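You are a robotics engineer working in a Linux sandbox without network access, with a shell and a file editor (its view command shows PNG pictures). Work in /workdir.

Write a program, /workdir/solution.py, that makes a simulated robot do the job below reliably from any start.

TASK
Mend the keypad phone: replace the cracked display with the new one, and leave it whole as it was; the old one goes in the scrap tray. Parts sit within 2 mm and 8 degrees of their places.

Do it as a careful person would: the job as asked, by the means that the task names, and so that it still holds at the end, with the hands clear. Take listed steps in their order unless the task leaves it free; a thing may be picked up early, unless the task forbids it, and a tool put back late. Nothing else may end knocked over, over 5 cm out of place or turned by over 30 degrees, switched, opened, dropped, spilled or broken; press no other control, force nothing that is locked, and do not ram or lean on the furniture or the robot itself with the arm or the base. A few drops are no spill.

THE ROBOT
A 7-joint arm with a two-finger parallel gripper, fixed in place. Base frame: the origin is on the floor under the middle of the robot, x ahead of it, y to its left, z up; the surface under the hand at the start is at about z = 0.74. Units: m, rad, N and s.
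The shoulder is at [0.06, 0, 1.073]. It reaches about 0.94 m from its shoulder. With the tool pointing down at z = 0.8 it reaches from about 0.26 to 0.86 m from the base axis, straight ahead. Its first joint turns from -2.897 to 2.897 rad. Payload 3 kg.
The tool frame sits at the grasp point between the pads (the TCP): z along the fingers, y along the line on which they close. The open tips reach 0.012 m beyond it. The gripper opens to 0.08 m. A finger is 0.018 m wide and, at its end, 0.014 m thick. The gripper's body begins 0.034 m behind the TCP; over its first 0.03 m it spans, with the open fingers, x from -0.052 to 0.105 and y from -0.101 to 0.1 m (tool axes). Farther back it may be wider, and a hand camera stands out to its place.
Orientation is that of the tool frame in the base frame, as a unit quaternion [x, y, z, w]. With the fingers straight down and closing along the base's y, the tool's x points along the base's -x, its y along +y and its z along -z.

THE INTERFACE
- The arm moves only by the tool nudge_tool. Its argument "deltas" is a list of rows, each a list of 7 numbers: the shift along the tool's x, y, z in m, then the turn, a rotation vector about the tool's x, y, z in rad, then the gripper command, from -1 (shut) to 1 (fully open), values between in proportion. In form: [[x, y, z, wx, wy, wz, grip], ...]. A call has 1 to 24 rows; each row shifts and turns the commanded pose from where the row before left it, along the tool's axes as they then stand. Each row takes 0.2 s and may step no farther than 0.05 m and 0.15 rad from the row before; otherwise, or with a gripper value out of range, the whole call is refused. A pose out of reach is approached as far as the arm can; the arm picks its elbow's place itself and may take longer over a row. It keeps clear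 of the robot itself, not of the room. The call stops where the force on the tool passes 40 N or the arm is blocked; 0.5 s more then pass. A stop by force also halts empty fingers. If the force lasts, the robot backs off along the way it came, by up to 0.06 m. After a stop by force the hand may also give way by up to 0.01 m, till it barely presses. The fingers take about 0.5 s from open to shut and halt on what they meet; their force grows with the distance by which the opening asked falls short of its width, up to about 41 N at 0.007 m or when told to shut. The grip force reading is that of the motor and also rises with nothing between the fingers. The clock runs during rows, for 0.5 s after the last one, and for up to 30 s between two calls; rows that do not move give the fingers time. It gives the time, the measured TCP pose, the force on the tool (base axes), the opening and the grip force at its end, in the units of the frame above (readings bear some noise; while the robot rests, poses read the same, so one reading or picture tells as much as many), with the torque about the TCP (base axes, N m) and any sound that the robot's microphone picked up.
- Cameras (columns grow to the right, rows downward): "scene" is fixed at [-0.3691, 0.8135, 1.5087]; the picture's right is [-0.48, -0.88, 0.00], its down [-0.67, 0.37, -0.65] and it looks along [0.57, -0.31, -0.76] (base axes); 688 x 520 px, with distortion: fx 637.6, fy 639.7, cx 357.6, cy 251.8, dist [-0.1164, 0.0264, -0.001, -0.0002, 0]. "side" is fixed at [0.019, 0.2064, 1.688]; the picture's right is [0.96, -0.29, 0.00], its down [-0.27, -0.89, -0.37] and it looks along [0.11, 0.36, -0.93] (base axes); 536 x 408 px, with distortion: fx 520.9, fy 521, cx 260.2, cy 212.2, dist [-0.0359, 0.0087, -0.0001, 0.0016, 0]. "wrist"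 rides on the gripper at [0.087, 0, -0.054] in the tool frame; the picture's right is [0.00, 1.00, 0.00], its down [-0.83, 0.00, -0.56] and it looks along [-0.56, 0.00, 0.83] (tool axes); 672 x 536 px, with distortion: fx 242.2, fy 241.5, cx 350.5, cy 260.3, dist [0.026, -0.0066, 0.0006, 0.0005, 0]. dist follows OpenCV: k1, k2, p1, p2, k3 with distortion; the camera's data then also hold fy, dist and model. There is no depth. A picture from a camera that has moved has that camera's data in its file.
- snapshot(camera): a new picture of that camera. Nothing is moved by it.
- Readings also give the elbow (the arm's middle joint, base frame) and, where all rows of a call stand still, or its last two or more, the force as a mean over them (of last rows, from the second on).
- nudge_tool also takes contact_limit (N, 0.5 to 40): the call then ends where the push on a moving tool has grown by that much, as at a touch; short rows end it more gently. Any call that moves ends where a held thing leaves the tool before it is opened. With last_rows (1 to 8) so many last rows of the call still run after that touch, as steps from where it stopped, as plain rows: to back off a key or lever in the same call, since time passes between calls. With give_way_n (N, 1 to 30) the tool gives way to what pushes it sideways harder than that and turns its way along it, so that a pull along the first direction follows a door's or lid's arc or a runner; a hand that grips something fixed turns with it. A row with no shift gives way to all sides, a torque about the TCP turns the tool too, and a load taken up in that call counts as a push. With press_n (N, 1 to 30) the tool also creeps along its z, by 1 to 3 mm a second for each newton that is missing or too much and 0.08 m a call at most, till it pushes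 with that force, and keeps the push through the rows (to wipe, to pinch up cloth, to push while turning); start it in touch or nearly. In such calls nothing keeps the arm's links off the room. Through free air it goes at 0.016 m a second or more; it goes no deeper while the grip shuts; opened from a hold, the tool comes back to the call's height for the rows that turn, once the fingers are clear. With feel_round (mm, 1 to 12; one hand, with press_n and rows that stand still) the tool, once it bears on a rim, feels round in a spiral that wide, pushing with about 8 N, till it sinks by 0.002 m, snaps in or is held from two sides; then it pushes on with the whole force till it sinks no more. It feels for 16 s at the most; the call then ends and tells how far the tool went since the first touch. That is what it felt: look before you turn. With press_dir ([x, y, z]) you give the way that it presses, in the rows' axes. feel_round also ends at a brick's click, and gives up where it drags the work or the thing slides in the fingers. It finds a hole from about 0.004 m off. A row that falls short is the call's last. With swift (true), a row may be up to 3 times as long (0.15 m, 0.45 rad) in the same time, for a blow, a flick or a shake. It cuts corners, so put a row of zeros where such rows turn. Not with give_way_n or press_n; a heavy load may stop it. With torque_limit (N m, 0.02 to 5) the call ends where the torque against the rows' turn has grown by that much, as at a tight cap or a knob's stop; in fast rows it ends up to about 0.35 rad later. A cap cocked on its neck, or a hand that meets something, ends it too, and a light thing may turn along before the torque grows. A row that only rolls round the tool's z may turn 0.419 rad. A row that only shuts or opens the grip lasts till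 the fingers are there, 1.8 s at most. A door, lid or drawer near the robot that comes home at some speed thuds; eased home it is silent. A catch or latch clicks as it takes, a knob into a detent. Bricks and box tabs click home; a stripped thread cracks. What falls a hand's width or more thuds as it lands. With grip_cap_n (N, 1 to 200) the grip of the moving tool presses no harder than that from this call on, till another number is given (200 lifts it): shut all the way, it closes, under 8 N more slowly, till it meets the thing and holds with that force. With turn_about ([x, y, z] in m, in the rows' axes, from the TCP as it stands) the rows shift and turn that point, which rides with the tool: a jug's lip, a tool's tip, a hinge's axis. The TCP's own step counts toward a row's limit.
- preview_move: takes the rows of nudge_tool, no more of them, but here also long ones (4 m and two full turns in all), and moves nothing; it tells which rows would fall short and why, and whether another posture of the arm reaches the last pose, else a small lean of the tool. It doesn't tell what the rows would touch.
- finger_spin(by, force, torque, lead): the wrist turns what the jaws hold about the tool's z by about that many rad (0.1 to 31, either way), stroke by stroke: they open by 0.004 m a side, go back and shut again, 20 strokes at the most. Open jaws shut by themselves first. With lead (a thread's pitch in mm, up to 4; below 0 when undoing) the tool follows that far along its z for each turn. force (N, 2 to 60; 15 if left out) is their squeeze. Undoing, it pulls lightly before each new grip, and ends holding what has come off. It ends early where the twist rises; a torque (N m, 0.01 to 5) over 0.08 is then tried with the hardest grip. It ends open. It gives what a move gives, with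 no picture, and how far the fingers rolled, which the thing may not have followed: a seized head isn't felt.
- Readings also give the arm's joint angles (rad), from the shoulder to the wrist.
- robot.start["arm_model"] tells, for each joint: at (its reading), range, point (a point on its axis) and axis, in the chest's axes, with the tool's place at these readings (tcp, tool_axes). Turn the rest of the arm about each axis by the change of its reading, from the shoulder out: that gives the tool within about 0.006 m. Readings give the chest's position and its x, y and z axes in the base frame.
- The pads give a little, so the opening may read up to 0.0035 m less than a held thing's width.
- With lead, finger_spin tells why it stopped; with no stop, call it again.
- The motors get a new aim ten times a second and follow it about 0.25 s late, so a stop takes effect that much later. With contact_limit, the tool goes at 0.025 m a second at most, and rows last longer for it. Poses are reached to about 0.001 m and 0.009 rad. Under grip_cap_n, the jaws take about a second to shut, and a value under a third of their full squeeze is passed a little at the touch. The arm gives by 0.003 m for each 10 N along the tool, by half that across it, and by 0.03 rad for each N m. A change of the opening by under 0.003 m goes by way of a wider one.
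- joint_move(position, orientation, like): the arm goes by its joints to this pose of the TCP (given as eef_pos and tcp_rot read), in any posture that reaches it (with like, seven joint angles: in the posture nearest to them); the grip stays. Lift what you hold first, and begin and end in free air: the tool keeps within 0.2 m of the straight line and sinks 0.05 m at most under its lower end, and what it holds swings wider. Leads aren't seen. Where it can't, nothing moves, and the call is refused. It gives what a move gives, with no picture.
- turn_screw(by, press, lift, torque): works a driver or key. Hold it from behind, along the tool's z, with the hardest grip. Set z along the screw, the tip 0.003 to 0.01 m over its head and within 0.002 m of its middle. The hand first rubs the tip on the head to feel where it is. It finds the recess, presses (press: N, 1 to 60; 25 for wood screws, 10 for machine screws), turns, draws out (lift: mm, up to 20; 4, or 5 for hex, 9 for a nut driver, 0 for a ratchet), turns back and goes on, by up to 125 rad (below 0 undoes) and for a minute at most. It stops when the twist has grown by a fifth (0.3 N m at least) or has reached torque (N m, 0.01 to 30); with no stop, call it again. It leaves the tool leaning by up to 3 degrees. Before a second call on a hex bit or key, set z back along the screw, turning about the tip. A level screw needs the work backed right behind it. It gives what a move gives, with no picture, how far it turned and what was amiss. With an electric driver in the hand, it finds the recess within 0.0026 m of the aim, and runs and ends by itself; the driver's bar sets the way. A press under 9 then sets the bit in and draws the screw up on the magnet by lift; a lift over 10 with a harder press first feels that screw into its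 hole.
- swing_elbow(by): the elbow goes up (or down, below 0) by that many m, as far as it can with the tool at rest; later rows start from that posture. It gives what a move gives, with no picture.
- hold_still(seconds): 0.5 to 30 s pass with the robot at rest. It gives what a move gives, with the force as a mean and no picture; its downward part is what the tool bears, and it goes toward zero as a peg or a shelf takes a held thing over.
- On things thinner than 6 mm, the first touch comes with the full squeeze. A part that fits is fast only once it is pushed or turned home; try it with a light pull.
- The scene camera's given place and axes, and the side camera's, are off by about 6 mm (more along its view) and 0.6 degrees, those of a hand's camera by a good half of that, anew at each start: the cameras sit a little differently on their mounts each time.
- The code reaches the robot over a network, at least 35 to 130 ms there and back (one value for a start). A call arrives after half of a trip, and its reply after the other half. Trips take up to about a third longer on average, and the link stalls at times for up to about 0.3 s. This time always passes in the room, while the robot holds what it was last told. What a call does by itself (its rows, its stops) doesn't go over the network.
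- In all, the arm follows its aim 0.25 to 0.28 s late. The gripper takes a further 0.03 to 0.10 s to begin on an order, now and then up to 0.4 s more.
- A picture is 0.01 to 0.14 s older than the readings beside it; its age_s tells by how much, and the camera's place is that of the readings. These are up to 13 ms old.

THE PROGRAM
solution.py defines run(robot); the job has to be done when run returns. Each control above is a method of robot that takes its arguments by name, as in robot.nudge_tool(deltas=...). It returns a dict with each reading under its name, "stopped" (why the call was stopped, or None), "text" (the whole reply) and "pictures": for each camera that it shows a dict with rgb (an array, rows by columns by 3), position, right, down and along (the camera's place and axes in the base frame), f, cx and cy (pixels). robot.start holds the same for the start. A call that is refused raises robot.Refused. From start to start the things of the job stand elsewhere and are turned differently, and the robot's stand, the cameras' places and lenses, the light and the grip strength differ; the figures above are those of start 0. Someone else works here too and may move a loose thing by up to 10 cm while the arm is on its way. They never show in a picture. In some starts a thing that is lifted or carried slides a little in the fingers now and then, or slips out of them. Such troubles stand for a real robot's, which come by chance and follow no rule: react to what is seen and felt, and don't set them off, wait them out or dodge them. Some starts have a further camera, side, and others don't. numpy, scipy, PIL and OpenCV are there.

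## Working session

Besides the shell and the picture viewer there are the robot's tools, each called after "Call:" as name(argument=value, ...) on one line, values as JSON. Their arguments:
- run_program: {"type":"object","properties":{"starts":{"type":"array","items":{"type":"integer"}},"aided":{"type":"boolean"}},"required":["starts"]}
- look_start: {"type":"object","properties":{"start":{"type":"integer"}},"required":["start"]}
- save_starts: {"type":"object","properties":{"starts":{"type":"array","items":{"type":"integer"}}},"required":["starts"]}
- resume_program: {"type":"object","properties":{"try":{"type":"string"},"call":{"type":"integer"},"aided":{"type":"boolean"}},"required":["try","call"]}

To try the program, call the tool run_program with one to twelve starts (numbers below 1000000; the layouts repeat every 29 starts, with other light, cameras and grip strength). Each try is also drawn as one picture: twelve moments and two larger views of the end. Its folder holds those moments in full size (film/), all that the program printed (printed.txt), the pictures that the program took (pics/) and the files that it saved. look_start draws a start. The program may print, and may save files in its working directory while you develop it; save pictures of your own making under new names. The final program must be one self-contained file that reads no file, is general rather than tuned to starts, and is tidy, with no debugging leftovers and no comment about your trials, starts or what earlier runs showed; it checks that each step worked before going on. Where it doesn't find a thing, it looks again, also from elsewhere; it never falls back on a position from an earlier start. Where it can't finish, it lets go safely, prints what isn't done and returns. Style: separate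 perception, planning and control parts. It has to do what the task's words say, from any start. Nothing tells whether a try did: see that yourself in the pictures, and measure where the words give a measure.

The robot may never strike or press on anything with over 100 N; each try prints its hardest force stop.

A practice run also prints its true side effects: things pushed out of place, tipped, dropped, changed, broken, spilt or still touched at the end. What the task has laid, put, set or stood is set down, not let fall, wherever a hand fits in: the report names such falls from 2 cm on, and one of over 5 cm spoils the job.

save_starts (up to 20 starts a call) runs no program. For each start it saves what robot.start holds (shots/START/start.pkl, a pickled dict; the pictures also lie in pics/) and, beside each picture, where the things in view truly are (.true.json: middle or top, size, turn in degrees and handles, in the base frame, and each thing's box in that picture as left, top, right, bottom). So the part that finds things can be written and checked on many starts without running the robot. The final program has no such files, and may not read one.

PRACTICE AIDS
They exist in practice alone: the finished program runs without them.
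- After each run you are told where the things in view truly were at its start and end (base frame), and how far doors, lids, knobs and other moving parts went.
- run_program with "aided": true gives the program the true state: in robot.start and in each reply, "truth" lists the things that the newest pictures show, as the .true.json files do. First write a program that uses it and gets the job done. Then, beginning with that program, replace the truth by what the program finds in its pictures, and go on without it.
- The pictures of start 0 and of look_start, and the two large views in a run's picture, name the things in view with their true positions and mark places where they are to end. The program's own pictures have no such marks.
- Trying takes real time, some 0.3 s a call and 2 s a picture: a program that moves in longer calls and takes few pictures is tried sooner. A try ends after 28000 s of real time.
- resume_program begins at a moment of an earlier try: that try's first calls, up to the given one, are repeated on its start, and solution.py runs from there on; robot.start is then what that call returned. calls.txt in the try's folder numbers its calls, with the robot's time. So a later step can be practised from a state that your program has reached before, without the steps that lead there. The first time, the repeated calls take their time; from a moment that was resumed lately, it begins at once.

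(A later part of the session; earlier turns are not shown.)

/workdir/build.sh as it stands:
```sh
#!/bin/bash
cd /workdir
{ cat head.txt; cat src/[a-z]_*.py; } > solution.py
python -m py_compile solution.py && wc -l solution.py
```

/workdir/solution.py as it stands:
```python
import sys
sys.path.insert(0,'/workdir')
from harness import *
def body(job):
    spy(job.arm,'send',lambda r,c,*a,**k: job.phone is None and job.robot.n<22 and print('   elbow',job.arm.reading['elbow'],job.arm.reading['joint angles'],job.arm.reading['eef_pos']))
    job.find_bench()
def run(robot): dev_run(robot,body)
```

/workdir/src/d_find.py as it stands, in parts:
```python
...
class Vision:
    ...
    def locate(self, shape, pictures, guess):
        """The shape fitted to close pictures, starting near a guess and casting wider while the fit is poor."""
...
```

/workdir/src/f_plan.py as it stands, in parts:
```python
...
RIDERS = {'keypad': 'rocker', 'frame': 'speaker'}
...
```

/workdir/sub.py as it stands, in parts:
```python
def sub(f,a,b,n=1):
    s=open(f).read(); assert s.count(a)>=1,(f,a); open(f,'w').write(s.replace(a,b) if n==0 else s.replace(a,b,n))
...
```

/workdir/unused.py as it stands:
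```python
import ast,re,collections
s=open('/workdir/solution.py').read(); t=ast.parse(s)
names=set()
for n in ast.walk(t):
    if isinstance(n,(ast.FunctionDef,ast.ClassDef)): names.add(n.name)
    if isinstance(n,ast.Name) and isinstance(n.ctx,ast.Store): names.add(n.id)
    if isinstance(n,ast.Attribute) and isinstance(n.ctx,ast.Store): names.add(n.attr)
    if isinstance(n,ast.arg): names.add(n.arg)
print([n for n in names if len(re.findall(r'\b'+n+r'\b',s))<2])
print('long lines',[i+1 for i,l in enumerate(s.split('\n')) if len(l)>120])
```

```bash
cd /workdir; cat src/g_arm.py src/h_hand.py; cat harness.py; cat ev.sh
```

```text
# ------------------------------------------------------------ control: the arm

STIFFNESS = np.array([6700.0, 6700.0, 3300.0])


class Mishap(Exception):
    """A step went wrong and can be tried again."""


class Stuck(Exception):
    """The job cannot go on."""


class Arm:
    """Moves the tool. Rows are steps from the commanded pose, which is tracked here as `aim`. Once the
    phone's pose is known, every move stays inside the fences."""

    def __init__(self, robot):
        self.robot, self.reading = robot, robot.start
        self.aim, self.doubt = self.pose, 0.5 * MM
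        self.jaws = float(np.clip(self.opening / 0.04 - 1, -1, 1))
        self.phone, self.latches, self.snapped = None, 0, False
        self.random = np.random.default_rng(0)

    @property
    def pose(self):
        return pose(self.reading['eef_pos'], Rotation.from_quat(self.reading['tcp_rot']).as_rotvec())

    @property
    def opening(self):
        return self.reading['opening']

    @property
    def force(self):
        return np.array(self.reading.get('mean force', self.reading['contact_force']))

    def send(self, rows, **options):
        """Runs the rows and listens for latches; tells whether the rows ran unstopped."""
        deltas = [[round(float(v), 7) for v in row] + [self.jaws] for row in rows]
        self.reading = self.robot.nudge_tool(deltas=deltas, **options)
        for sound in re.findall('snap|pop', str(self.reading.get('heard'))):
            self.snapped = sound == 'snap'
            self.latches = max(0, self.latches + (1 if self.snapped else -1))
        return not self.reading['stopped']

    def move(self, *goals, step=0.04, turn=0.12, rest=1, **options):
        """Goes through the goals in straight lines; tells whether it got there unstopped."""
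        path = [self.aim]
        for goal in goals:
            path += [T if self.phone is None else fenced(self.phone, T) for T in line(path[-1], goal, step, turn)]
        self.doubt = np.hypot(self.doubt, 0.005 * gap(path[0], path[-1])[0])
        path += path[-1:] * rest
        pressing = 'press_n' in options
        for first in range(0, len(path) - 1, 24):
            leg = path[first:first + 25]
            self.aim = leg[-1].copy()
            if not self.send(list(map(step_between, leg, leg[1:])), **options) or not (pressing or self.on_course()):
                self.resync()
                return False
        if pressing:
            self.resync()
        elif rest and np.linalg.norm(self.force) < 2:
            self.learn()
        return True

    def on_course(self):
        return np.all(gap(self.aim, self.pose) < (0.006, 0.04))

    def learn(self):
        """Corrects the tracked aim by the measured pose, which scatters about it."""
        gain = self.doubt ** 2 / (self.doubt ** 2 + (0.6 * MM) ** 2)
        position = self.aim[:3, 3] + gain * (self.pose[:3, 3] - self.aim[:3, 3])
        self.aim = blend(self.aim, self.pose, 0.15)
        self.aim[:3, 3] = position
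        self.doubt = max(self.doubt * np.sqrt(1 - gain), 0.25 * MM)

    def resync(self):
        """Works the aim out anew from the measured pose and the push that bends the arm."""
        if gap(self.aim, self.pose)[1] > 0.025:
            self.aim = self.pose
        self.aim[:3, 3] = self.pose[:3, 3] - self.force / STIFFNESS
        self.doubt = 0.8 * MM

    def settle(self, goal, within, tries=30):
        """Each move lands a little differently: repeats it till the tool is within these bounds (tool axes)."""
        for attempt in range(tries):
            if np.all(np.abs((inverse(goal) @ self.pose)[:3, 3]) <= np.multiply(within, 1 + 0.03 * attempt)):
                return True
            jitter = self.random.uniform(-1, 1, 6) * np.r_[np.multiply(within, 0.6), 0.002, 0.002, 0.001]
            self.move(goal @ pose(jitter[:3], jitter[3:]))
        return False

    def raise_elbow(self):
        """Brings the arm back to its upright posture, with the tool at rest."""
        with suppress(self.robot.Refused):
            self.reading = self.robot.swing_elbow(by=0.3)
            self.resync()

    def unhook(self):
        """Frees the arm if it has wound itself round the robot's camera mast, which stands behind the shoulder."""
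        if self.reading['elbow'][0] < -0.1:
            for leg in way_past_mast(self.aim):
                self.move(*leg, step=0.025, turn=0.1)
                self.raise_elbow()

    def wait(self, seconds):
        self.send([np.zeros(6)] * round(seconds / 0.2))

    def open(self, width):
        self.jaws = float(np.clip(width / 0.04 - 1, -1, 1))
        self.wait(0.6)

    def shut(self, force):
        self.jaws = -1.0
        self.send([np.zeros(6)] * 4, grip_cap_n=force)


# ----------------------------------------------------------- control: the hand

class Hand:
    """Takes, carries, lays down and seats parts.

    `hold` is the held part's pose in the tool's frame, and `width` is its width between the pads.
    """

    def __init__(self, arm):
        self.arm, self.part, self.hold, self.width = arm, None, None, None

    @property
    def held_pose(self):
        return self.arm.pose @ self.hold

    def move(self, *goals, **options):
        """A move that minds the part in the fingers; tells whether it got there unstopped."""
        arrived = self.arm.move(*goals, **options)
        if self.part is not None and self.arm.opening < max(self.width - 0.003, self.width / 2):
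            raise Mishap('it slipped in the fingers')
        return arrived

    def clear_height(self, tool):
        """The height at which the tool, at this place and turned so, passes over what is on the bench."""
        if self.part is None:
            return LOOK_HEIGHT - 0.005
        T = tool @ self.hold
        return tool[2, 3] + carry_height(self.arm.phone, self.part, T) - self.part.lowest(T)

    def travel(self, goal, floor=None, **options):
        """Goes to the goal over the top of all that is on the bench, or at the floor's height."""
        for _ in range(3):
            way = route(self.arm.aim, goal, floor or self.clear_height, 0.022 if self.part else 0.032)
            if self.move(*way, rest=2, **options):
                return
            if self.arm.reading['stopped']:
                break
            self.arm.raise_elbow()
        raise Mishap('the arm did not get to where it was sent')

    def hover(self, tool):
        """Goes to over this pose."""
        self.travel(at_height(tool, max(self.clear_height(tool), tool[2, 3])))

    def descend(self, goal, limit, step=0.003):
        """Comes down on the goal from above; tells whether it met nothing that pushed harder than the limit."""
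        if np.any(gap(self.arm.aim, at_height(goal, self.arm.aim[2, 3])) > (0.004, 0.08)):
            self.hover(goal)
        return self.move(goal, step=step, contact_limit=limit)

    def touch(self, tool, push):
        """Brings the fingertips down on what is at about this pose, and presses on it."""
        if self.descend(raised(tool, 0.004), 2, step=0.002):
            self.move(raised(tool, -0.004), step=0.0008, contact_limit=1.5, rest=0)
        self.move(self.arm.aim, rest=6, press_n=push)

    def slide(self, goals, push, **options):
        """Goes through the goals sideways while pressing down."""
        self.move(*(at_height(goal, self.arm.aim[2, 3]) for goal in goals), press_n=push, **options)

    def withdraw(self):
        self.arm.move(at_height(self.arm.aim, max(self.arm.aim[2, 3], LOOK_HEIGHT - 0.005)), step=0.012, rest=0)

    # With empty fingers

    def feel(self, spot):
        """The height of the surface at this spot."""
        self.arm.shut(10)
        self.touch(raised(spot @ DOWN, FINGERTIP), 2)
        height = self.arm.pose[2, 3] - FINGERTIP
        self.withdraw()
        self.arm.open(0.08)
        return height

    def rub_in(self, part, T, seat):
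        """Slides a small part that lies on the rim of its pocket into it, under the shut fingers; tells
        whether they felt it down."""
        home = on_top(part, seat)
        self.arm.shut(10)
        self.touch(on_top(part, T), 1.2)
        for radius in (MM, 2 * MM, 3 * MM):
            self.slide([home] + ring(home, radius, 30 * radius), 1.2, step=0.0008, turn=0.04, rest=3)
            down = self.arm.pose[2, 3] < home[2, 3] + 0.4 * MM
            if down:
                break
        self.withdraw()
        self.arm.open(0.04)
        return down

    def press_home(self, part, seat):
        """Presses on both long sides of a part that lies in its seat."""
        self.arm.open(part.width - 0.007)
        self.touch(on_top(part, seat), 2)
        self.move(self.arm.aim, rest=8, press_n=part.press)
        self.move(self.arm.aim, rest=5, press_n=2)
        self.withdraw()

    def grasp(self, part, T, grip, width, spare):
        """Shuts twice: the first time centres the part, which may tip it; the second takes it level. The
        fingers may be stopped by this much short of the grip."""
        arm = self.arm
        arm.open(width + 0.006)
        if self.descend(grip, 4):
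            arm.settle(grip, (1.2 * MM, 0.3 * MM, 0.4 * MM))
        elif arm.pose[2, 3] < grip[2, 3] + spare:
            arm.move(raised(arm.pose, 0.3 * MM))
        else:
            raise Mishap('something is in the way of the fingers')
        arm.shut(4)
        arm.open(width + 0.004)
        for force in (4, part.squeeze):
            arm.shut(force)
            if not -2 * MM < arm.opening - width < 1.0 * MM:
                arm.open(width + 0.006)
                raise Mishap('the fingers did not close on its sides')
        miss = (inverse(arm.pose) @ grip)[:3, 3]
        self.part, self.hold, self.width = part, pose(miss * (1, 0, 1)) @ inverse(grip) @ T, arm.opening

    # With a part

    def lift(self):
        self.move(raised(self.arm.aim, 0.006), step=0.001)
        self.move(raised(self.arm.aim, 0.004), step=0.002, rest=2)

    def lay(self, goal):
        """Lowers the tool to about this pose, till the part touches, and lets go; gives the part's pose."""
        if self.descend(raised(goal, 0.003), 2, step=0.002):
            if self.move(raised(goal, -0.004), step=0.0007, contact_limit=2, rest=0):
                self.move(at_height(goal, TABLE + FINGERTIP - 0.002), step=0.001, contact_limit=2, rest=0)
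        return self.release()

    def lay_on(self, spot):
        return self.lay(laying(self.part, self.hold, spot))

    def put_down(self, spot):
        """Lays what is still held on this spot or, if it is hardly held, right below; gives the pose at which
        it left the fingers."""
        for first in (True, False):
            self.arm.wait(1)
            far = first and self.arm.opening > 0.75 * self.width
            if self.arm.opening < MM:
                break
            self.width = self.arm.opening
            with suppress(Mishap):
                return self.lay_on(spot) if far else self.lay(raised(self.arm.aim, -0.01))
        return self.release()

    def tuck(self, seat, side):
        """Seats the part by feel; tells whether it went down to its seat and, if it has to, latched."""
        arm, part = self.arm, self.part
        clear, pushed, flat, home = (T @ inverse(self.hold) for T in tuck_poses(part, seat, side))
        light = 2.5
        if not self.descend(raised(clear, 0.005), 4):
            return False
        arm.settle(raised(clear, 0.005), (0.6 * MM, 0.6 * MM, MM))
        arm.snapped = False
        self.move(raised(clear, -0.003), step=0.0006, contact_limit=1.5, rest=0)
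        self.move(arm.aim, rest=3, press_n=light)
        self.slide([pushed], light, step=0.0006, rest=3)
        self.slide([flat], light, turn=0.008, rest=4)
        self.slide([home], part.press, step=0.0004, rest=6)
        if not self.is_down(seat):
            self.slide(ring(home, 0.8 * MM, 0.01), light, step=0.0005, rest=2)
            self.slide([home], part.press, rest=6)
        return self.is_down(seat)

    def is_down(self, seat):
        return self.arm.snapped if self.part.latches else self.part.offset(seat, self.held_pose)[0][2] < 0.7 * MM

    def release(self):
        """Eases off, opens and rises; gives the pose at which the part was left."""
        arm, T = self.arm, self.held_pose
        if arm.force[2] > 3.5:
            arm.move(arm.aim, rest=5, press_n=2)
        arm.open(self.width + 0.007)
        self.part = None
        self.withdraw()
        return T
import glob,pickle,sys,time,traceback,os
for f in sorted(glob.glob(os.environ.get('SRC','/workdir/src')+'/[a-z]_*.py')): exec(compile(open(f).read(),f,'exec'))
np.set_printoptions(suppress=True,linewidth=200,precision=2)
def show(T): return np.r_[T[:3,3]*1000,turn_of(T)/DEG]
class Recorder:
    def __init__(s,robot,verbose=False):
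        s.r=robot; s.start=robot.start; s.Refused=robot.Refused; s.last=robot.start; s.log=[]; s.tag=''; s.T={}; s.verbose=verbose; s.f=open('moves.txt','w',buffering=1); s.n=0; s.upd(robot.start)
    def upd(s,r):
        for t in r.get('truth') or []: s.T[t['name']]=t
    def snapshot(s,camera):
        r=s.r.snapshot(camera=camera); s.upd(r); s.n+=1
        pic=dict(r['pictures'][camera]); pic['rgb']=cv2.imencode('.png',np.asarray(pic['rgb']))[1]
        s.log.append(dict(tag=s.tag,n=s.n,cam=camera,pic=pic,state={k:v for k,v in s.last.items() if k not in('pictures','truth','text')},truth=r.get('truth')))
        return r
    def __getattr__(s,name):
        f=getattr(s.r,name)
        def g(**k):
            r=f(**k); s.n+=1
            if 'eef_pos' in r:
                s.last=r
                D=np.array(k.get('deltas',[[0]*7]))
                if name!='nudge_tool' or 'out of reach' in r['text']: print('      TEXT',name,s.n,[l for l in r['text'].split('\n') if not l.startswith(('time','tcp','contact','ft_','opening','grip','chest','joints allow'))][:6])
                print(s.n,s.tag[:22],len(D),'d',np.round(D[:,:3].sum(0)*1000,1),{a:b for a,b in k.items() if a!='deltas'} or '',np.array(r['eef_pos'])*1000,r['tcp_rot'],r.get('mean force',r['contact_force']),r['opening'],(r['stopped'] or '')[:60],r.get('heard') or '',file=s.f)
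                if s.verbose or r.get('heard') or (r['stopped'] and 'changed by as much' not in r['stopped']): s.say(f"      #{s.n} {len(k.get('deltas',()))} { {a:b for a,b in k.items() if a!='deltas'} or ''}")
            return r
        return g
    def say(s,tag):
        L=s.last
        print(tag,np.array(L['eef_pos'])*1000,'F',L.get('mean force',L['contact_force']),'op',L['opening'],L['gripper_force'],(L['stopped'] or '')[:150],L.get('heard') or '','t',L['time_s'])
    def truth(s,*names):
        for n in names:
            t=s.T.get(n)
            if t: print('      truth',n,(t.get('centre'),t.get('yaw'),t.get('tilt'),t.get('foot_top_z')))
    def save(s): pickle.dump(s.log,open('log.pkl','wb'))
TN={'cover':'front cover','keypad':'keypad','rocker':'menu rocker','frame':'display frame','speaker':'ear speaker','old display':'cracked display','new display':'new display','upturned display':'cracked display'}
def offs(part,A,B):
    a,b=part.offset(A,B); return np.r_[a*1000,b/DEG]
def spy(obj,name,after=None,before=None):
    f=getattr(obj,name)
    def g(*a,**k):
        c=before(*a,**k) if before else None
        r=f(*a,**k)
        if after: after(r,c,*a,**k)
        return r
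    setattr(obj,name,g)
def instrument(job,R):
    V,H,A=job.vision,job.hand,job.arm
    shape={p.shape:p for p in PARTS.values()}
    def st(kind):
        def f(name): R.tag=f'{kind} {name}'; print(f'== {kind} {name} #{R.n} t={R.last["time_s"]} pic {len(R.log)}')
        return f
    for k in ('set_aside','scrap','install','install_rider','recover','make_fast'): spy(job,k,before=st(k))
    spy(V,'place_phone',lambda r,c,*a: print('place_phone',None if r is None else show(r)))
    spy(V,'calibrate',lambda r,c,*a: print('calibrate',r and [show(T) for T in r],'mount',show(inverse(V.mount.given)@V.mount.pose),'digits',len(V.shapes['keypad'])))
    def loc(r,c,sh,pics,guess):
        p=shape.get(sh)
        if p is None: print('   locate',sh,show(r.pose),'m %.2f'%r.match); return
        o=offs(p,job.phone,r.pose); home=np.abs(o[:3]).max()<6
        print('   locate',sh,'vs phone' if home else 'vs guess',o if home else offs(p,guess,r.pose),'m %.2f s %.2f'%(r.match,r.seen),'' if home else np.r_[r.middle*1000,yaw_of(r.pose)/DEG,tilt_of(r.pose)/DEG])
    spy(V,'locate',loc)
    spy(job,'spot',lambda r,c,name,g: R.truth(TN[name]))
    spy(H,'feel',lambda r,c,*a: print('feel',r*1000))
    spy(V,'locate_held',lambda r,c,sh,p,hold: print('   held',sh,'vs prior',offs(shape[sh],p.tool@hold,r.pose),'m %.2f'%r.match,'op',A.opening,'room %.2f'%(1000*shape[sh].finger_room(inverse(p.tool)@r.pose))))
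    spy(V,'candidates',lambda r,c,sh,*a: print('   candidates',sh,[(round(float(b.match),2),np.round(b.middle*1000).astype(int).tolist(),round(yaw_of(b.pose)/DEG),round(tilt_of(b.pose)/DEG)) for b in r[:4]]))
    spy(H,'grasp',lambda r,c,part,T,grip,w,**k: R.say(f'   grasp #{R.n} miss {show(inverse(grip)@A.pose)}'),lambda part,T,grip,w,**k: (w!=part.width or tilt_of(T)>0.05) and print('   grip',w,'part',show(T),'tool',show(grip@DOWN)))
    spy(H,'rub_in',lambda r,c,*a: print('   rub',f'#{R.n}'))
    spy(H,'slide',lambda r,c,*a,**k: print('      slide',offs(H.part,job.phone,H.held_pose) if H.part else show(inverse(job.phone)@A.pose@DOWN),'F',A.force))
    spy(H,'tuck',lambda r,c,*a: print('   tuck',a[1],r,f'#{R.n}'))
    spy(H,'lay',lambda r,c,goal: print('   lay',show(r),'miss',show(inverse(goal)@r@inverse(H.hold)),f'#{R.n}'))
def dropper(job,R,chance,only=None,span=(0.05,0.95)):
    rng=np.random.default_rng(int(abs(sum(R.start['joint angles']))*1e4)+int(os.environ.get('SEED',0))); done=set(); A=job.arm; send=A.send
    def f(rows,**k):
        lat=np.linalg.norm(np.sum(rows,0)[:2])
        if job.hand.part is not None and lat>0.06 and R.tag not in done and 'recover' not in R.tag:
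            done.add(R.tag)
            if rng.random()<chance and (only is None or any(o in R.tag for o in only)):
                d=np.cumsum(np.linalg.norm(np.array(rows)[:,:2],axis=1)); i=int(np.searchsorted(d,rng.uniform(*([v for k,v in span.items() if k in R.tag][0] if isinstance(span,dict) else span))*d[-1]))
                op=(job.hand.width+0.008)/0.04-1
                D=[list(map(float,r))+[-1.0] for r in rows[:i]]+[list(map(float,r))+[op] for r in rows[i:i+1]]+[[0.]*6+[op]]*2+[[0.]*6+[-1.]]*3
                A.reading=R.nudge_tool(deltas=D); A.reading['stopped']='dropped by the test'
                print('   DROP',R.tag,f'#{R.n}',apply(inverse(job.phone),apply(job.hand.held_pose,job.hand.part.middle))*1000); return False
        return send(rows,**k)
    A.send=f
def dev_run(robot,body=None,quiet=True,drop=None):
    out=sys.stdout
    if quiet: sys.stdout=open('dev.txt','w',buffering=1)
    R=Recorder(robot); job=Job(R); instrument(job,R); t=time.time()
    if drop: dropper(job,R,*drop)
    try:
        try:
            (body or Job.mend)(job); print('MENDED' if job.scrapped else 'MENDED UNSCRAPPED')
        except (Stuck,Mishap,robot.Refused) as e: print('NOT DONE',repr(e),job.undone())
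        job.stand_back()
    except Exception: traceback.print_exc(file=sys.stdout)
    finally:
        R.save(); pickle.dump(dict(phone=job.phone,rest=job.rest,tray=job.tray,places=job.places,mount=job.vision.mount.pose,given=job.vision.mount.given,shapes=job.vision.shapes),open('state.pkl','wb'))
        print('calls',R.n,'pics',len(R.log),'sim',R.last['time_s'],'real %.0f'%(time.time()-t))
        if quiet: sys.stdout=out; print(''.join(open('dev.txt').readlines()[-2:])[-200:])
def resume_run(robot,run,body,quiet=True):
    d=f'/workdir/runs/{run}'; st=pickle.load(open(d+'/state.pkl','rb'))
    S=pickle.load(open(f'/workdir/shots/{int(d.split("start")[1])%29}/start.pkl','rb'))
    class Rb:
        def __init__(s): s.start=dict(robot.start,pictures=S['pictures']); s.Refused=robot.Refused
        def __getattr__(s,n): return getattr(robot,n)
    def go(job):
        V=job.vision; V.mount.given=st['given']; V.mount.pose=st['mount']; V.shapes['keypad']=st['shapes']['keypad']
        job.phone,job.rest,job.tray=st['phone'],st['rest'],st['tray']; job.R=job.robot
        body(job,st)
    dev_run(Rb(),go,quiet)
python ev.py $1 | sed 's/something is in the way of the fingers/inway/g; s/it slipped in the fingers/slip/g; s/the fingers did not close on its sides/noclose/g; s/\[.scrap.*//; s/\[.fit .*//' | cut -c1-600
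```

```bash
cd /workdir; cat src/c_fit.py src/d_find.py
```

```text
# ------------------------------------------------ perception: pictures, fits

class Picture:
    """A camera's picture. For the hand's camera, `tool` is the tool's pose and `place` rides on it."""

    def __init__(self, shot, tool=None, mount=None, opening=0.0):
        self.rgb = np.asarray(shot['rgb'], np.float32)
        self.focal = np.array([shot['f'], shot.get('fy', shot['f'])])
        self.middle = np.array([shot['cx'], shot['cy']])
        self.dist = np.array(shot.get('dist', np.zeros(5)), float)
        self.tool, self.mount, self.opening = tool, mount, opening
        self.given = camera_pose(shot)

    @property
    def place(self):
        return self.given if self.tool is None else self.tool @ self.mount.pose

    def project(self, points, place=None):
        place = self.place if place is None else place
        q = (points - place[:3, 3]) @ place[:3, :3]
        depth = np.maximum(q[..., 2], 1e-4)
        x, y = q[..., 0] / depth, q[..., 1] / depth
        r2 = np.minimum(x * x + y * y, 3.5)
        k1, k2, p1, p2, k3 = self.dist
        k = 1 + r2 * (k1 + r2 * (k2 + r2 * k3))
        u = x * k + 2 * p1 * x * y + p2 * (r2 + 2 * x * x)
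        v = y * k + p1 * (r2 + 2 * y * y) + 2 * p2 * x * y
        return np.stack([u, v], -1) * self.focal + self.middle

    def sees(self, points, margin=4):
        """Which points are in the picture and not behind the gripper."""
        uv = self.project(points)
        size = np.array(self.rgb.shape[1::-1])
        seen = np.all((uv > margin) & (uv < size - 1 - margin), -1)
        if self.tool is None:
            return seen
        eye = self.mount.pose[:3, 3]
        ray = apply(inverse(self.tool), points) - eye
        seen &= -ray[..., 0] < BODY_SLOPE * ray[..., 2]
        ray[..., 1] = np.abs(ray[..., 1])
        ray[np.abs(ray) < 1e-9] = 1e-9
        for low, high in FINGER_BOXES:
            offset = np.array([0, self.opening / 2, 0]) - eye * (1, 0, 1)
            a, b = (low + offset) / ray, (high + offset) / ray
            enter, leave = np.minimum(a, b).max(-1), np.maximum(a, b).min(-1)
            seen &= ~((enter < leave) & (enter < 1))
        return seen

    def slopes(self, blur):
        smooth = cv2.GaussianBlur(self.rgb, (0, 0), blur)
        return cv2.Sobel(smooth, -1, 1, 0) / 8, cv2.Sobel(smooth, -1, 0, 1) / 8


def sample(image, uv):
    uv = uv.astype(np.float32)
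    return cv2.remap(image, uv[..., 0], uv[..., 1], cv2.INTER_LINEAR)


BODY_SLOPE = np.tan(70 * DEG)
FINGER_BOXES = np.array([[(-10, -0.5, -12), (10, 15, 12.5)], [(-13, 2, -45), (13, 60, -3)]]) * MM


def camera_pose(shot):
    T = np.eye(4)
    T[:3, :3] = Rotation.from_matrix(np.array([shot['right'], shot['down'], shot['along']]).T).as_matrix()
    T[:3, 3] = shot['position']
    return T


class Mount:
    """The place of the hand's camera on the tool."""

    def __init__(self, start):
        tool = pose(start['eef_pos'], Rotation.from_quat(start['tcp_rot']).as_rotvec())
        self.given = inverse(tool) @ camera_pose(start['pictures']['wrist'])
        self.pose = self.given.copy()

    def tool_of(self, shot, position):
        """The tool's pose, with the fine orientation that comes with a picture."""
        T = camera_pose(shot) @ inverse(self.given)
        T[:3, 3] = position
        return T


class Body:
    """An edge model at a pose. `slack` is how far the pose may be off: three shifts, three turns."""

    def __init__(self, edges, T, slack):
        self.edges, self.pose, self.slack = edges, T.copy(), np.array(slack, float)
        self.centre = np.r_[(edges[:, :2].min(0) + edges[:, :2].max(0)) / 2, edges[:, 2].mean()]
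        self.match = 0.0
        self.seen = 0.0

    @property
    def middle(self):
        return apply(self.pose, self.centre)

    def moved(self, step):
        return self.pose @ pose(step[:3]) @ about(self.centre, step[3:])

    def outline(self, picture, T=None):
        """The visible outline points (own frame), their pixels, outward normals there, and row numbers."""
        T = self.pose if T is None else T
        e = self.edges
        eye = apply(inverse(T), picture.place[:3, 3])
        facing = np.sum((eye[:2] - e[:, :2]) * e[:, 4:6], 1) > 0
        points = np.c_[e[:, :2], np.where(facing, e[:, 3], e[:, 2])]
        rows = np.flatnonzero(picture.sees(apply(T, points)))
        points = points[rows]
        along = np.c_[-e[rows, 5], e[rows, 4], np.zeros(len(rows))]
        uv = picture.project(apply(T, points))
        tangent = picture.project(apply(T, points + 0.2 * MM * along)) - uv
        tangent /= np.maximum(np.linalg.norm(tangent, axis=1, keepdims=True), 1e-9)
        return points, uv, np.c_[-tangent[:, 1], tangent[:, 0]], rows


def contrast(change, hue):
    """How well an outward change of colour fits an edge whose inside has more of this hue."""
    known = np.any(hue != 0, -1)
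    return np.where(known, -np.sum(change * hue, -1), 0.7 * np.linalg.norm(change, axis=-1))


def find_edges(picture, uv, normal, hue, reach):
    """Along each normal, the offset (px) and strength of the best edge within reach."""
    step = 0.5
    s = np.arange(-reach - 2.5, reach + 2.6, step)
    line = uv[:, None] + s[None, :, None] * normal[:, None]
    tangent = np.c_[normal[:, 1], -normal[:, 0]][:, None]
    profile = sum(sample(picture.rgb, line + k * tangent) for k in (-0.8, 0, 0.8)) / 3
    change = gaussian_filter1d(profile, 1.2, axis=1, order=1) / step
    score = contrast(change, hue[:, None])
    inner = score[:, 1:-1]
    peak = (inner >= score[:, :-2]) & (inner > score[:, 2:]) & (np.abs(s[1:-1]) <= reach)
    liking = np.where(peak, np.sqrt(np.maximum(inner, 0)), 0) * np.exp(-0.5 * (s[1:-1] / reach) ** 2)
    i, k = np.arange(len(uv)), liking.argmax(1) + 1
    a, b, c = score[i, k - 1], score[i, k], score[i, k + 1]
    offset = s[k] + step * 0.5 * (c - a) / np.maximum(2 * b - a - c, 1e-6)
    return np.clip(offset, -reach, reach), np.where(liking.max(1) > 0, b, 0)


def search(body, pictures, shifts, turns=((0, 0, 0),), blur=0.8):
    """Moves the body by the shift and the turn at which most of its edges show."""
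    shifts = np.asarray(shifts, float)
    best = (-1, body.pose)
    slopes = [p.slopes(blur) for p in pictures]
    for turn in turns:
        T = body.moved((0, 0, 0, *turn))
        score = np.zeros(len(shifts))
        for picture, (du, dv) in zip(pictures, slopes):
            points, _, normal, rows = body.outline(picture, T)
            if len(rows):
                uv = picture.project(apply(T, points)[None] + (shifts @ body.pose[:3, :3].T)[:, None])
                change = sample(du, uv) * normal[:, :1] + sample(dv, uv) * normal[:, 1:]
                score += np.tanh(np.maximum(contrast(change, body.edges[rows, 6:]), 0) * blur / 15).sum(1)
        if score.max() > best[0]:
            best = (score.max(), pose(body.pose[:3, :3] @ shifts[score.argmax()]) @ T)
    body.pose = best[1]


def grid(x=0.0, y=0.0, z=0.0, step=0.5 * MM):
    """Shifts that cover plus and minus these ranges."""
    axes = [np.arange(-round(r / step), round(r / step) + 1) * step for r in (x, y, z)]
    return np.stack(np.meshgrid(*axes), -1).reshape(-1, 3)


def fan(axis, span, step):
    """Turns about one axis that cover plus and minus this span."""
    return np.outer(np.arange(-round(span / step), round(span / step) + 1) * step, np.eye(3)[axis])


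def cone(span, step):
    """Tilts to all sides that cover this span."""
    return [x + y for x in fan(0, span, step) for y in fan(1, span, step) if np.linalg.norm(x + y) < span + step / 2]


def plan_view(picture, T, x, y, z):
    """The picture as seen from above on the plane z of frame T, and where it shows that plane."""
    points = apply(T, np.stack(np.broadcast_arrays(x[None], y[:, None], z), -1))
    return sample(picture.rgb, picture.project(points)), picture.sees(points)


def printed_edges(pictures, T, x0, x1, y0, y1, z, step=0.15):
    """Edge rows for the bright print on a level face whose pose is known (mm), less what blur adds to it."""
    x, y = np.arange(x0, x1, step), np.arange(y0, y1, step)
    views = [plan_view(p, T, x * MM, y * MM, z * MM) for p in pictures]
    grey = sum(rgb.mean(2) * seen for rgb, seen in views) / np.maximum(sum(seen for _, seen in views), 1)
    gy, gx = np.gradient(cv2.GaussianBlur(grey, (0, 0), 1.0))
    size = np.hypot(gx, gy)
    unit = 2000 / size.max()
    ridge = cv2.Canny((gx * unit).astype(np.int16), (gy * unit).astype(np.int16), 900, 900, L2gradient=True)
    j, i = np.nonzero(ridge)
    order = np.argsort(-size[j, i])
    keep = order[np.unique(np.c_[j, i][order] // 8, axis=0, return_index=True)[1]]
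    j, i = j[keep], i[keep]
    inward = np.c_[gx[j, i], gy[j, i]] / size[j, i, None]
    return edge_points(np.c_[x[i], y[j]] + 0.15 * inward, -inward, z, z, BRIGHT)


def fit(bodies, pictures, reaches=(4, 3, 2, 2), mount_slack=None):
    """Moves the bodies (and, with mount_slack, the camera's mount) till their edges meet the pictures'."""
    mount = pictures[0].mount
    slack = np.concatenate([b.slack for b in bodies] + [np.zeros(6) if mount_slack is None else mount_slack])
    free = np.flatnonzero(slack > 0)
    total = np.zeros(len(slack))
    for reach in reaches:
        marks = []
        for picture in pictures:
            for index, body in enumerate(bodies):
                points, uv, normal, rows = body.outline(picture)
                if len(rows):
                    offset, strength = find_edges(picture, uv, normal, body.edges[rows, 6:], reach)
                    weight = np.clip((strength - 2.0) / 6.0, 0, 1)
                    marks.append((picture, index, points, uv + offset[:, None] * normal, normal, weight))
        if not marks:
            return

        def misses(x):
            poses = [b.moved(x[6 * i:6 * i + 6]) for i, b in enumerate(bodies)]
            eye = pose(x[-6:-3], x[-3:])
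            return np.concatenate([
                np.sum((p.project(apply(poses[i], points), p.place @ eye) - found) * normal, 1)
                for p, i, points, found, normal, _ in marks])

        x = np.zeros(len(slack))
        first = misses(x)
        J = np.stack([(misses(np.eye(len(x))[k] * 1e-5) - first) / 1e-5 for k in free], 1)
        trust = np.concatenate([m[5] for m in marks])
        prior = 1 / slack[free] ** 2
        for scale in np.geomspace(reach, max(0.35, reach / 6), 6):
            w = trust / (1 + ((first + J @ x[free]) / scale) ** 2) ** 2 / EDGE_NOISE ** 2
            x[free] = -np.linalg.solve(J.T @ (J * w[:, None]) + np.diag(prior), J.T @ (w * first) + prior * total[free])
        total += x
        for i, body in enumerate(bodies):
            body.pose = body.moved(x[6 * i:6 * i + 6])
        if mount_slack is not None:
            mount.pose = mount.pose @ pose(x[-6:-3], x[-3:])
    good = (np.abs(first + J @ x[free]) < 0.8) & (trust > 0.15)
    owner = np.concatenate([np.full(len(m[2]), m[1]) for m in marks])
    for i, body in enumerate(bodies):
        count = np.sum(owner == i)
        body.match = good[owner == i].sum() / max(count, 1)
        body.seen = count / len(body.edges) / len(pictures)


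EDGE_NOISE = 1.0


# ------------------------------------------------- perception: finding things

TABLE = 0.74
REST_TOP, PEDESTAL_TOP, TRAY_FLOOR, BOARD_TOP = 0.005, 0.013, 0.004, 0.03
BOARD = TABLE + BOARD_TOP
REST_BESIDE_PHONE = pose((-0.155, -0.015, -BOARD_TOP))
BENCH, NEARBY, SLOPE = ((-0.3, 0.33), (-0.22, 0.14)), ((-0.07, 0.07), (-0.07, 0.07)), ((-0.06, 0.06), (-0.02, 0.02))


def tint(rgb, hue, low, high):
    """From 0 to 1, how much of this hue the pixels have."""
    return np.clip((rgb @ np.float32(hue) / (rgb.sum(-1) + 30) - low) / (high - low), 0, 1)


def find_phone(picture, middle=(0.2, 0.0), span=1.0, step=0.008):
    """A score up to 1 and the rough pose of a red phone that has the blue work rest on its left."""
    axis = np.arange(-span, span, step)
    maps = []
    for z, hue, low, high in ((TABLE + REST_TOP, BLUE, 0.15, 0.28), (BOARD + 0.007, RED, 0.2, 0.5)):
        rgb, seen = plan_view(picture, pose((*middle, 0)), axis, axis, z)
        maps.append(np.float32(tint(rgb, hue, low, high) * seen))
    reach = np.arange(-round(0.32 / step), round(0.32 / step) + 1) * step
    dx, dy = np.meshgrid(reach, reach)

    def box(x, y, half_x, half_y):
        inside = np.clip((half_x - np.abs(x)) / step + 0.5, 0, 1) * np.clip((half_y - np.abs(y)) / step + 0.5, 0, 1)
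        return np.float32(inside / inside.sum())

    best = (0.0, None)
    for yaw in np.arange(-np.pi, np.pi, 5 * DEG):
        x, y = dx * np.cos(yaw) + dy * np.sin(yaw), dy * np.cos(yaw) - dx * np.sin(yaw)
        rest = box(x - REST_BESIDE_PHONE[0, 3], y - REST_BESIDE_PHONE[1, 3], 0.075, 0.13)
        blue, red = (cv2.filter2D(image, -1, kernel, borderType=cv2.BORDER_CONSTANT)
                     for image, kernel in zip(maps, (rest, box(x, y, 0.028, 0.06))))
        score = blue * np.sqrt(np.clip(red / 0.6, 0, 1))
        j, i = np.unravel_index(score.argmax(), score.shape)
        if score[j, i] > best[0]:
            best = (float(score[j, i]), level(middle[0] + axis[i], middle[1] + axis[j], BOARD, yaw))
    return best


def scan(edges, pictures, T, bounds, count=4):
    """The scores and poses in the plane of frame T, within its bounds, at which a shape's edges show best."""
    centre = (edges[:, :2].min(0) + edges[:, :2].max(0)) / 2
    points = edges[np.unique(np.linspace(0, len(edges) - 1, 70).astype(int))]
    offsets = points[:, :2] - centre
    radius = np.linalg.norm(offsets, axis=1).max()
    step = float(np.clip(radius / 18, 0.8 * MM, 2.5 * MM))
    pad = int(radius / step) + 2
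    x, y = (np.arange(low - pad * step, high + pad * step, step) for low, high in bounds)
    hues, kinds = np.unique(np.float32(points[:, 6:]), axis=0, return_inverse=True)
    ways = np.arange(16) * np.pi / 8
    response = np.zeros((len(hues), len(ways), len(y), len(x)), np.float32)
    views = np.zeros((len(y), len(x)), np.float32)
    for picture in pictures:
        rgb, seen = plan_view(picture, T, x, y, np.median(edges[:, 2]))
        rgb = cv2.GaussianBlur(rgb, (0, 0), 0.6)
        gx, gy = cv2.Sobel(rgb, -1, 1, 0) / 8, cv2.Sobel(rgb, -1, 0, 1) / 8
        views += seen
        for k, way in enumerate(ways):
            across = gx * np.float32(np.cos(way)) + gy * np.float32(np.sin(way))
            along = np.linalg.norm(gy * np.float32(np.cos(way)) - gx * np.float32(np.sin(way)), axis=-1)
            for h, hue in enumerate(hues):
                strength = np.tanh(np.maximum(contrast(across, hue) - 0.5 * along, 0) / 10) * seen
                response[h, k] += cv2.dilate(np.float32(strength), np.ones((2, 2)), anchor=(k // 8, k // 8))
    response /= np.maximum(views, 1.5)
    best = np.zeros((len(y) - 2 * pad, len(x) - 2 * pad), np.float32)
    best_yaw = np.zeros_like(best)
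    for yaw in np.linspace(-np.pi, np.pi, 4 * int(radius / step) + 4, endpoint=False):
        cells = np.rint(offsets @ level(0, 0, 0, yaw)[:2, :2].T / step).astype(int) + pad
        bins = np.rint((np.arctan2(points[:, 5], points[:, 4]) + yaw) / ways[1]).astype(int) % len(ways)
        score = np.zeros_like(best)
        for (i, j), h, k in zip(cells, kinds.ravel(), bins):
            score += response[h, k, j:j + best.shape[0], i:i + best.shape[1]]
        best_yaw[score > best] = yaw
        best = np.maximum(best, score)
    found = []
    for _ in range(count):
        j, i = np.unravel_index(best.argmax(), best.shape)
        found.append((best[j, i], T @ level(x[i + pad], y[j + pad], 0, best_yaw[j, i]) @ pose((*-centre, 0))))
        cv2.circle(best, (int(i), int(j)), max(3, pad // 4), 0, -1)
    return found


def slopes_round(T):
    """Planes near this frame's origin on which a part lies if it leans on one of the bench's square things."""
    return [T @ level(0, 0, 0, way) @ pose((0, shift, 0), (tilt, 0, 0))
            for way in np.arange(4) * np.pi / 2 for tilt in np.array([22, 44, 66]) * DEG
            for shift in np.arange(-0.055, 0.06, 0.005 / np.sin(tilt))]


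def face_views(pictures, T, face):
    """Plan views of a face of a part at this pose, from the pictures that show most of it."""
    x, y = np.arange(*face[:2], 0.3) * MM, np.arange(*face[2:4], 0.3) * MM
    views = [plan_view(picture, T, x, y, face[4] * MM) for picture in pictures]
    return [(rgb, seen) for rgb, seen in views if seen.mean() > 0.5]


def has_hue(pictures, T, face, hue, least):
    return any(tint(rgb[seen], hue, 0, 2 * least).mean() > 0.5 for rgb, seen in face_views(pictures, T, face))


def is_cracked(pictures, T):
    """Whether a display's glass shows fine bright lines."""
    for rgb, seen in face_views(pictures, T, GLASS):
        lines = cv2.morphologyEx(cv2.GaussianBlur(rgb.mean(2), (0, 0), 1), cv2.MORPH_TOPHAT, np.ones((9, 9)))
        if np.percentile(lines[seen], 90) > 7.5:
            return True
    return False


def is_plain(pictures, T):
    """Whether a display's place is of one light colour all over, as its back is."""
    ranges = [np.percentile(rgb[seen].min(1), (5, 95)) for rgb, seen in face_views(pictures, T, WHOLE_DISPLAY)]
    return any(low > max(0.7 * high, 45) for low, high in ranges)


def looks_like(name, pictures, T):
    """Whether what has the outline of this part, at this pose, has its face too."""
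    if name == 'speaker':
        return has_hue(pictures, T, SPEAKER_PAD, YELLOW, 0.35)
    if name == 'upturned display':
        return is_plain(pictures, T)
    return 'display' not in name or is_cracked(pictures, T) == (name == 'old display')


def pocket_is_empty(pictures, phone):
    """Whether the green board shows where the display belongs."""
    return has_hue(pictures, phone, GLASS, GREEN, 0.17)


class Vision:
    """Works out poses from the pictures of the hand's camera."""

    def __init__(self, start):
        self.mount = Mount(start)
        self.shapes = {name: np.vstack(rows) for name, rows in EDGES.items()}
        self.shapes['phone'] = np.vstack([self.shapes['cover'], self.shapes['rocker']])

    def picture(self, camera, shot, reading):
        if camera != 'wrist':
            return Picture(shot)
        return Picture(shot, self.mount.tool_of(shot, reading['eef_pos']), self.mount, reading['opening'])

    def place_phone(self, picture, rough):
        """The phone's pose to a few mm, from one picture from above; None if it is not there."""
        score, T = find_phone(picture, rough[:2, 3], span=0.4, step=0.005)
        if score < 0.5:
            return None
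        phone = Body(self.shapes['phone'], T, (0.005, 0.005, 0.003, 0, 0, 0.05))
        search(phone, [picture], grid(0.012, 0.012, step=MM), fan(2, 6 * DEG, DEG), blur=1.2)
        fit([phone], [picture], reaches=(3, 2, 2))
        return phone.pose if phone.match > 0.5 else None

    def calibrate(self, pictures, rough, height_slack):
        """Fits the camera's mount, the phone and the work rest together; learns the print of the keys."""
        self.mount.pose = self.mount.given.copy()
        phone = Body(self.shapes['phone'], rough, (0.01, 0.01, height_slack, 0.001, 0.001, 0.05))
        rest = Body(self.shapes['rest'], rough @ REST_BESIDE_PHONE, (0.01, 0.01, 0.005, 0.001, 0.001, 0.05))
        fit([phone, rest], pictures, (12, 8, 6, 4, 3, 2, 2), mount_slack=[0.005] * 3 + [0.01] * 3)
        if phone.match < 0.7 or rest.match < 0.4:
            return None
        digits = printed_edges(pictures, phone.pose, -17, 17, -50, -20, 8.7)
        self.shapes['keypad'] = np.vstack(EDGES['keypad'] + [digits])
        return [level(*body.pose[:3, 3], yaw_of(body.pose)) for body in (phone, rest)]

    def locate(self, shape, pictures, guess):
        """The shape fitted to close pictures, starting near a guess and casting wider while the fit is poor."""
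        trials = []
        for shifts, turns, lean in ((grid(1.5 * MM, 2 * MM), fan(2, 0, 1), 0.08),
                                    (grid(6 * MM, 6 * MM, 3 * MM, step=MM), fan(2, 12 * DEG, 3 * DEG), 0.08),
                                    (grid(4 * MM, 4 * MM, 3 * MM, step=MM), cone(20 * DEG, 10 * DEG), 0.3)):
            body = Body(self.shapes[shape], guess, (0.003, 0.003, 0.002, lean, lean, 0.08))
            search(body, pictures, shifts, turns)
            fit([body], pictures, reaches=(3, 2, 2) if lean < 0.1 else (3, 3, 2, 2, 2))
            trials.append(body)
            if body.match > 0.88:
                break
        return max(trials, key=lambda body: body.match)

    def locate_flat(self, shape, pictures, T):
        """The pose refined for a shape that is known to lie level at this height."""
        body = Body(self.shapes[shape], T, (0.001, 0.001, 0, 0, 0, 0.02))
        fit([body], pictures, reaches=(2, 2))
        return body.pose

    def locate_held(self, shape, picture, hold):
        """The shape fitted between the fingers, where it can only have slid along the pads or turned on them."""
        trials = []
        for shifts, turns, give in ((grid(0, 1.5 * MM), fan(0, 0, 1), 0.15 * MM),
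                                    (grid(0, 10 * MM, 4 * MM), fan(0, 21 * DEG, 3 * DEG), 0.6 * MM)):
            body = Body(self.shapes[shape], picture.tool @ hold, (0.0005, 0.002, give, 0.03, 0.03, 0.02))
            search(body, [picture], shifts, turns, blur=0.7)
            fit([body], [picture], reaches=(3, 2, 2))
            trials.append(body)
            if body.match > 0.7:
                break
        return trials[-1] if trials[-1].match > trials[0].match + 0.08 else trials[0]

    def candidates(self, shape, pictures, planes, bounds):
        """Poses in or near these planes at which the shape may lie, the likeliest first."""
        finds = [find for plane in planes for find in scan(self.shapes[shape], pictures, plane, bounds)]
        bodies = []
        for _, T in sorted(finds, key=lambda find: -find[0])[:16]:
            bodies.append(Body(self.shapes[shape], T, (0.005, 0.005, 0.005, 0.2, 0.2, 0.15)))
            fit(bodies[-1:], pictures, reaches=(5, 4, 3, 2, 2))
        kept = []
        for body in sorted(bodies, key=lambda body: -body.match):
            if body.match > 0.45 and all(np.linalg.norm(body.middle - other.middle) > 0.008 for other in kept):
                kept.append(body)
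        return kept
```

```bash
cd /workdir; ./build.sh; python unused.py
```

```text
1579 solution.py
['run']
long lines [1263, 1334]
```

```bash
cd /workdir; sed -n '1263p;1334p' solution.py; awk 'length>120{print FILENAME": "FNR": "length}' src/*.py; cat sub.py
```

```text
                self.places = dict.fromkeys(('cover', 'keypad', 'rocker', 'frame', 'speaker', 'old display'), self.phone)
            body = max(body, self.vision.locate(part.shape, self.pictures, body.pose @ half_turn), key=lambda b: b.match)
src/i_job.py: 63: 121
src/i_job.py: 134: 121
def sub(f,a,b,n=1):
    s=open(f).read(); assert s.count(a)>=1,(f,a); open(f,'w').write(s.replace(a,b) if n==0 else s.replace(a,b,n))
P,G,H,J,D,C,B='src/f_plan.py','src/g_arm.py','src/h_hand.py','src/i_job.py','src/d_find.py','src/c_fit.py','src/b_models.py'
```

```bash
cd /workdir; python - <<'E'
from sub import *
sub(J,"""                self.places = dict.fromkeys(('cover', 'keypad', 'rocker', 'frame', 'speaker', 'old display'), self.phone)
""","""                self.places = dict.fromkeys([*RIDERS, *RIDERS.values(), 'cover', 'old display'], self.phone)
""")
sub(J,"""            body = max(body, self.vision.locate(part.shape, self.pictures, body.pose @ half_turn), key=lambda b: b.match)
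""","""            turned = self.vision.locate(part.shape, self.pictures, body.pose @ half_turn)
            body = turned if turned.match > body.match else body
""")
E
./build.sh; python unused.py; cp solution.py old/solution_ctx9a.py
```

```text
1580 solution.py
['run']
long lines []
```

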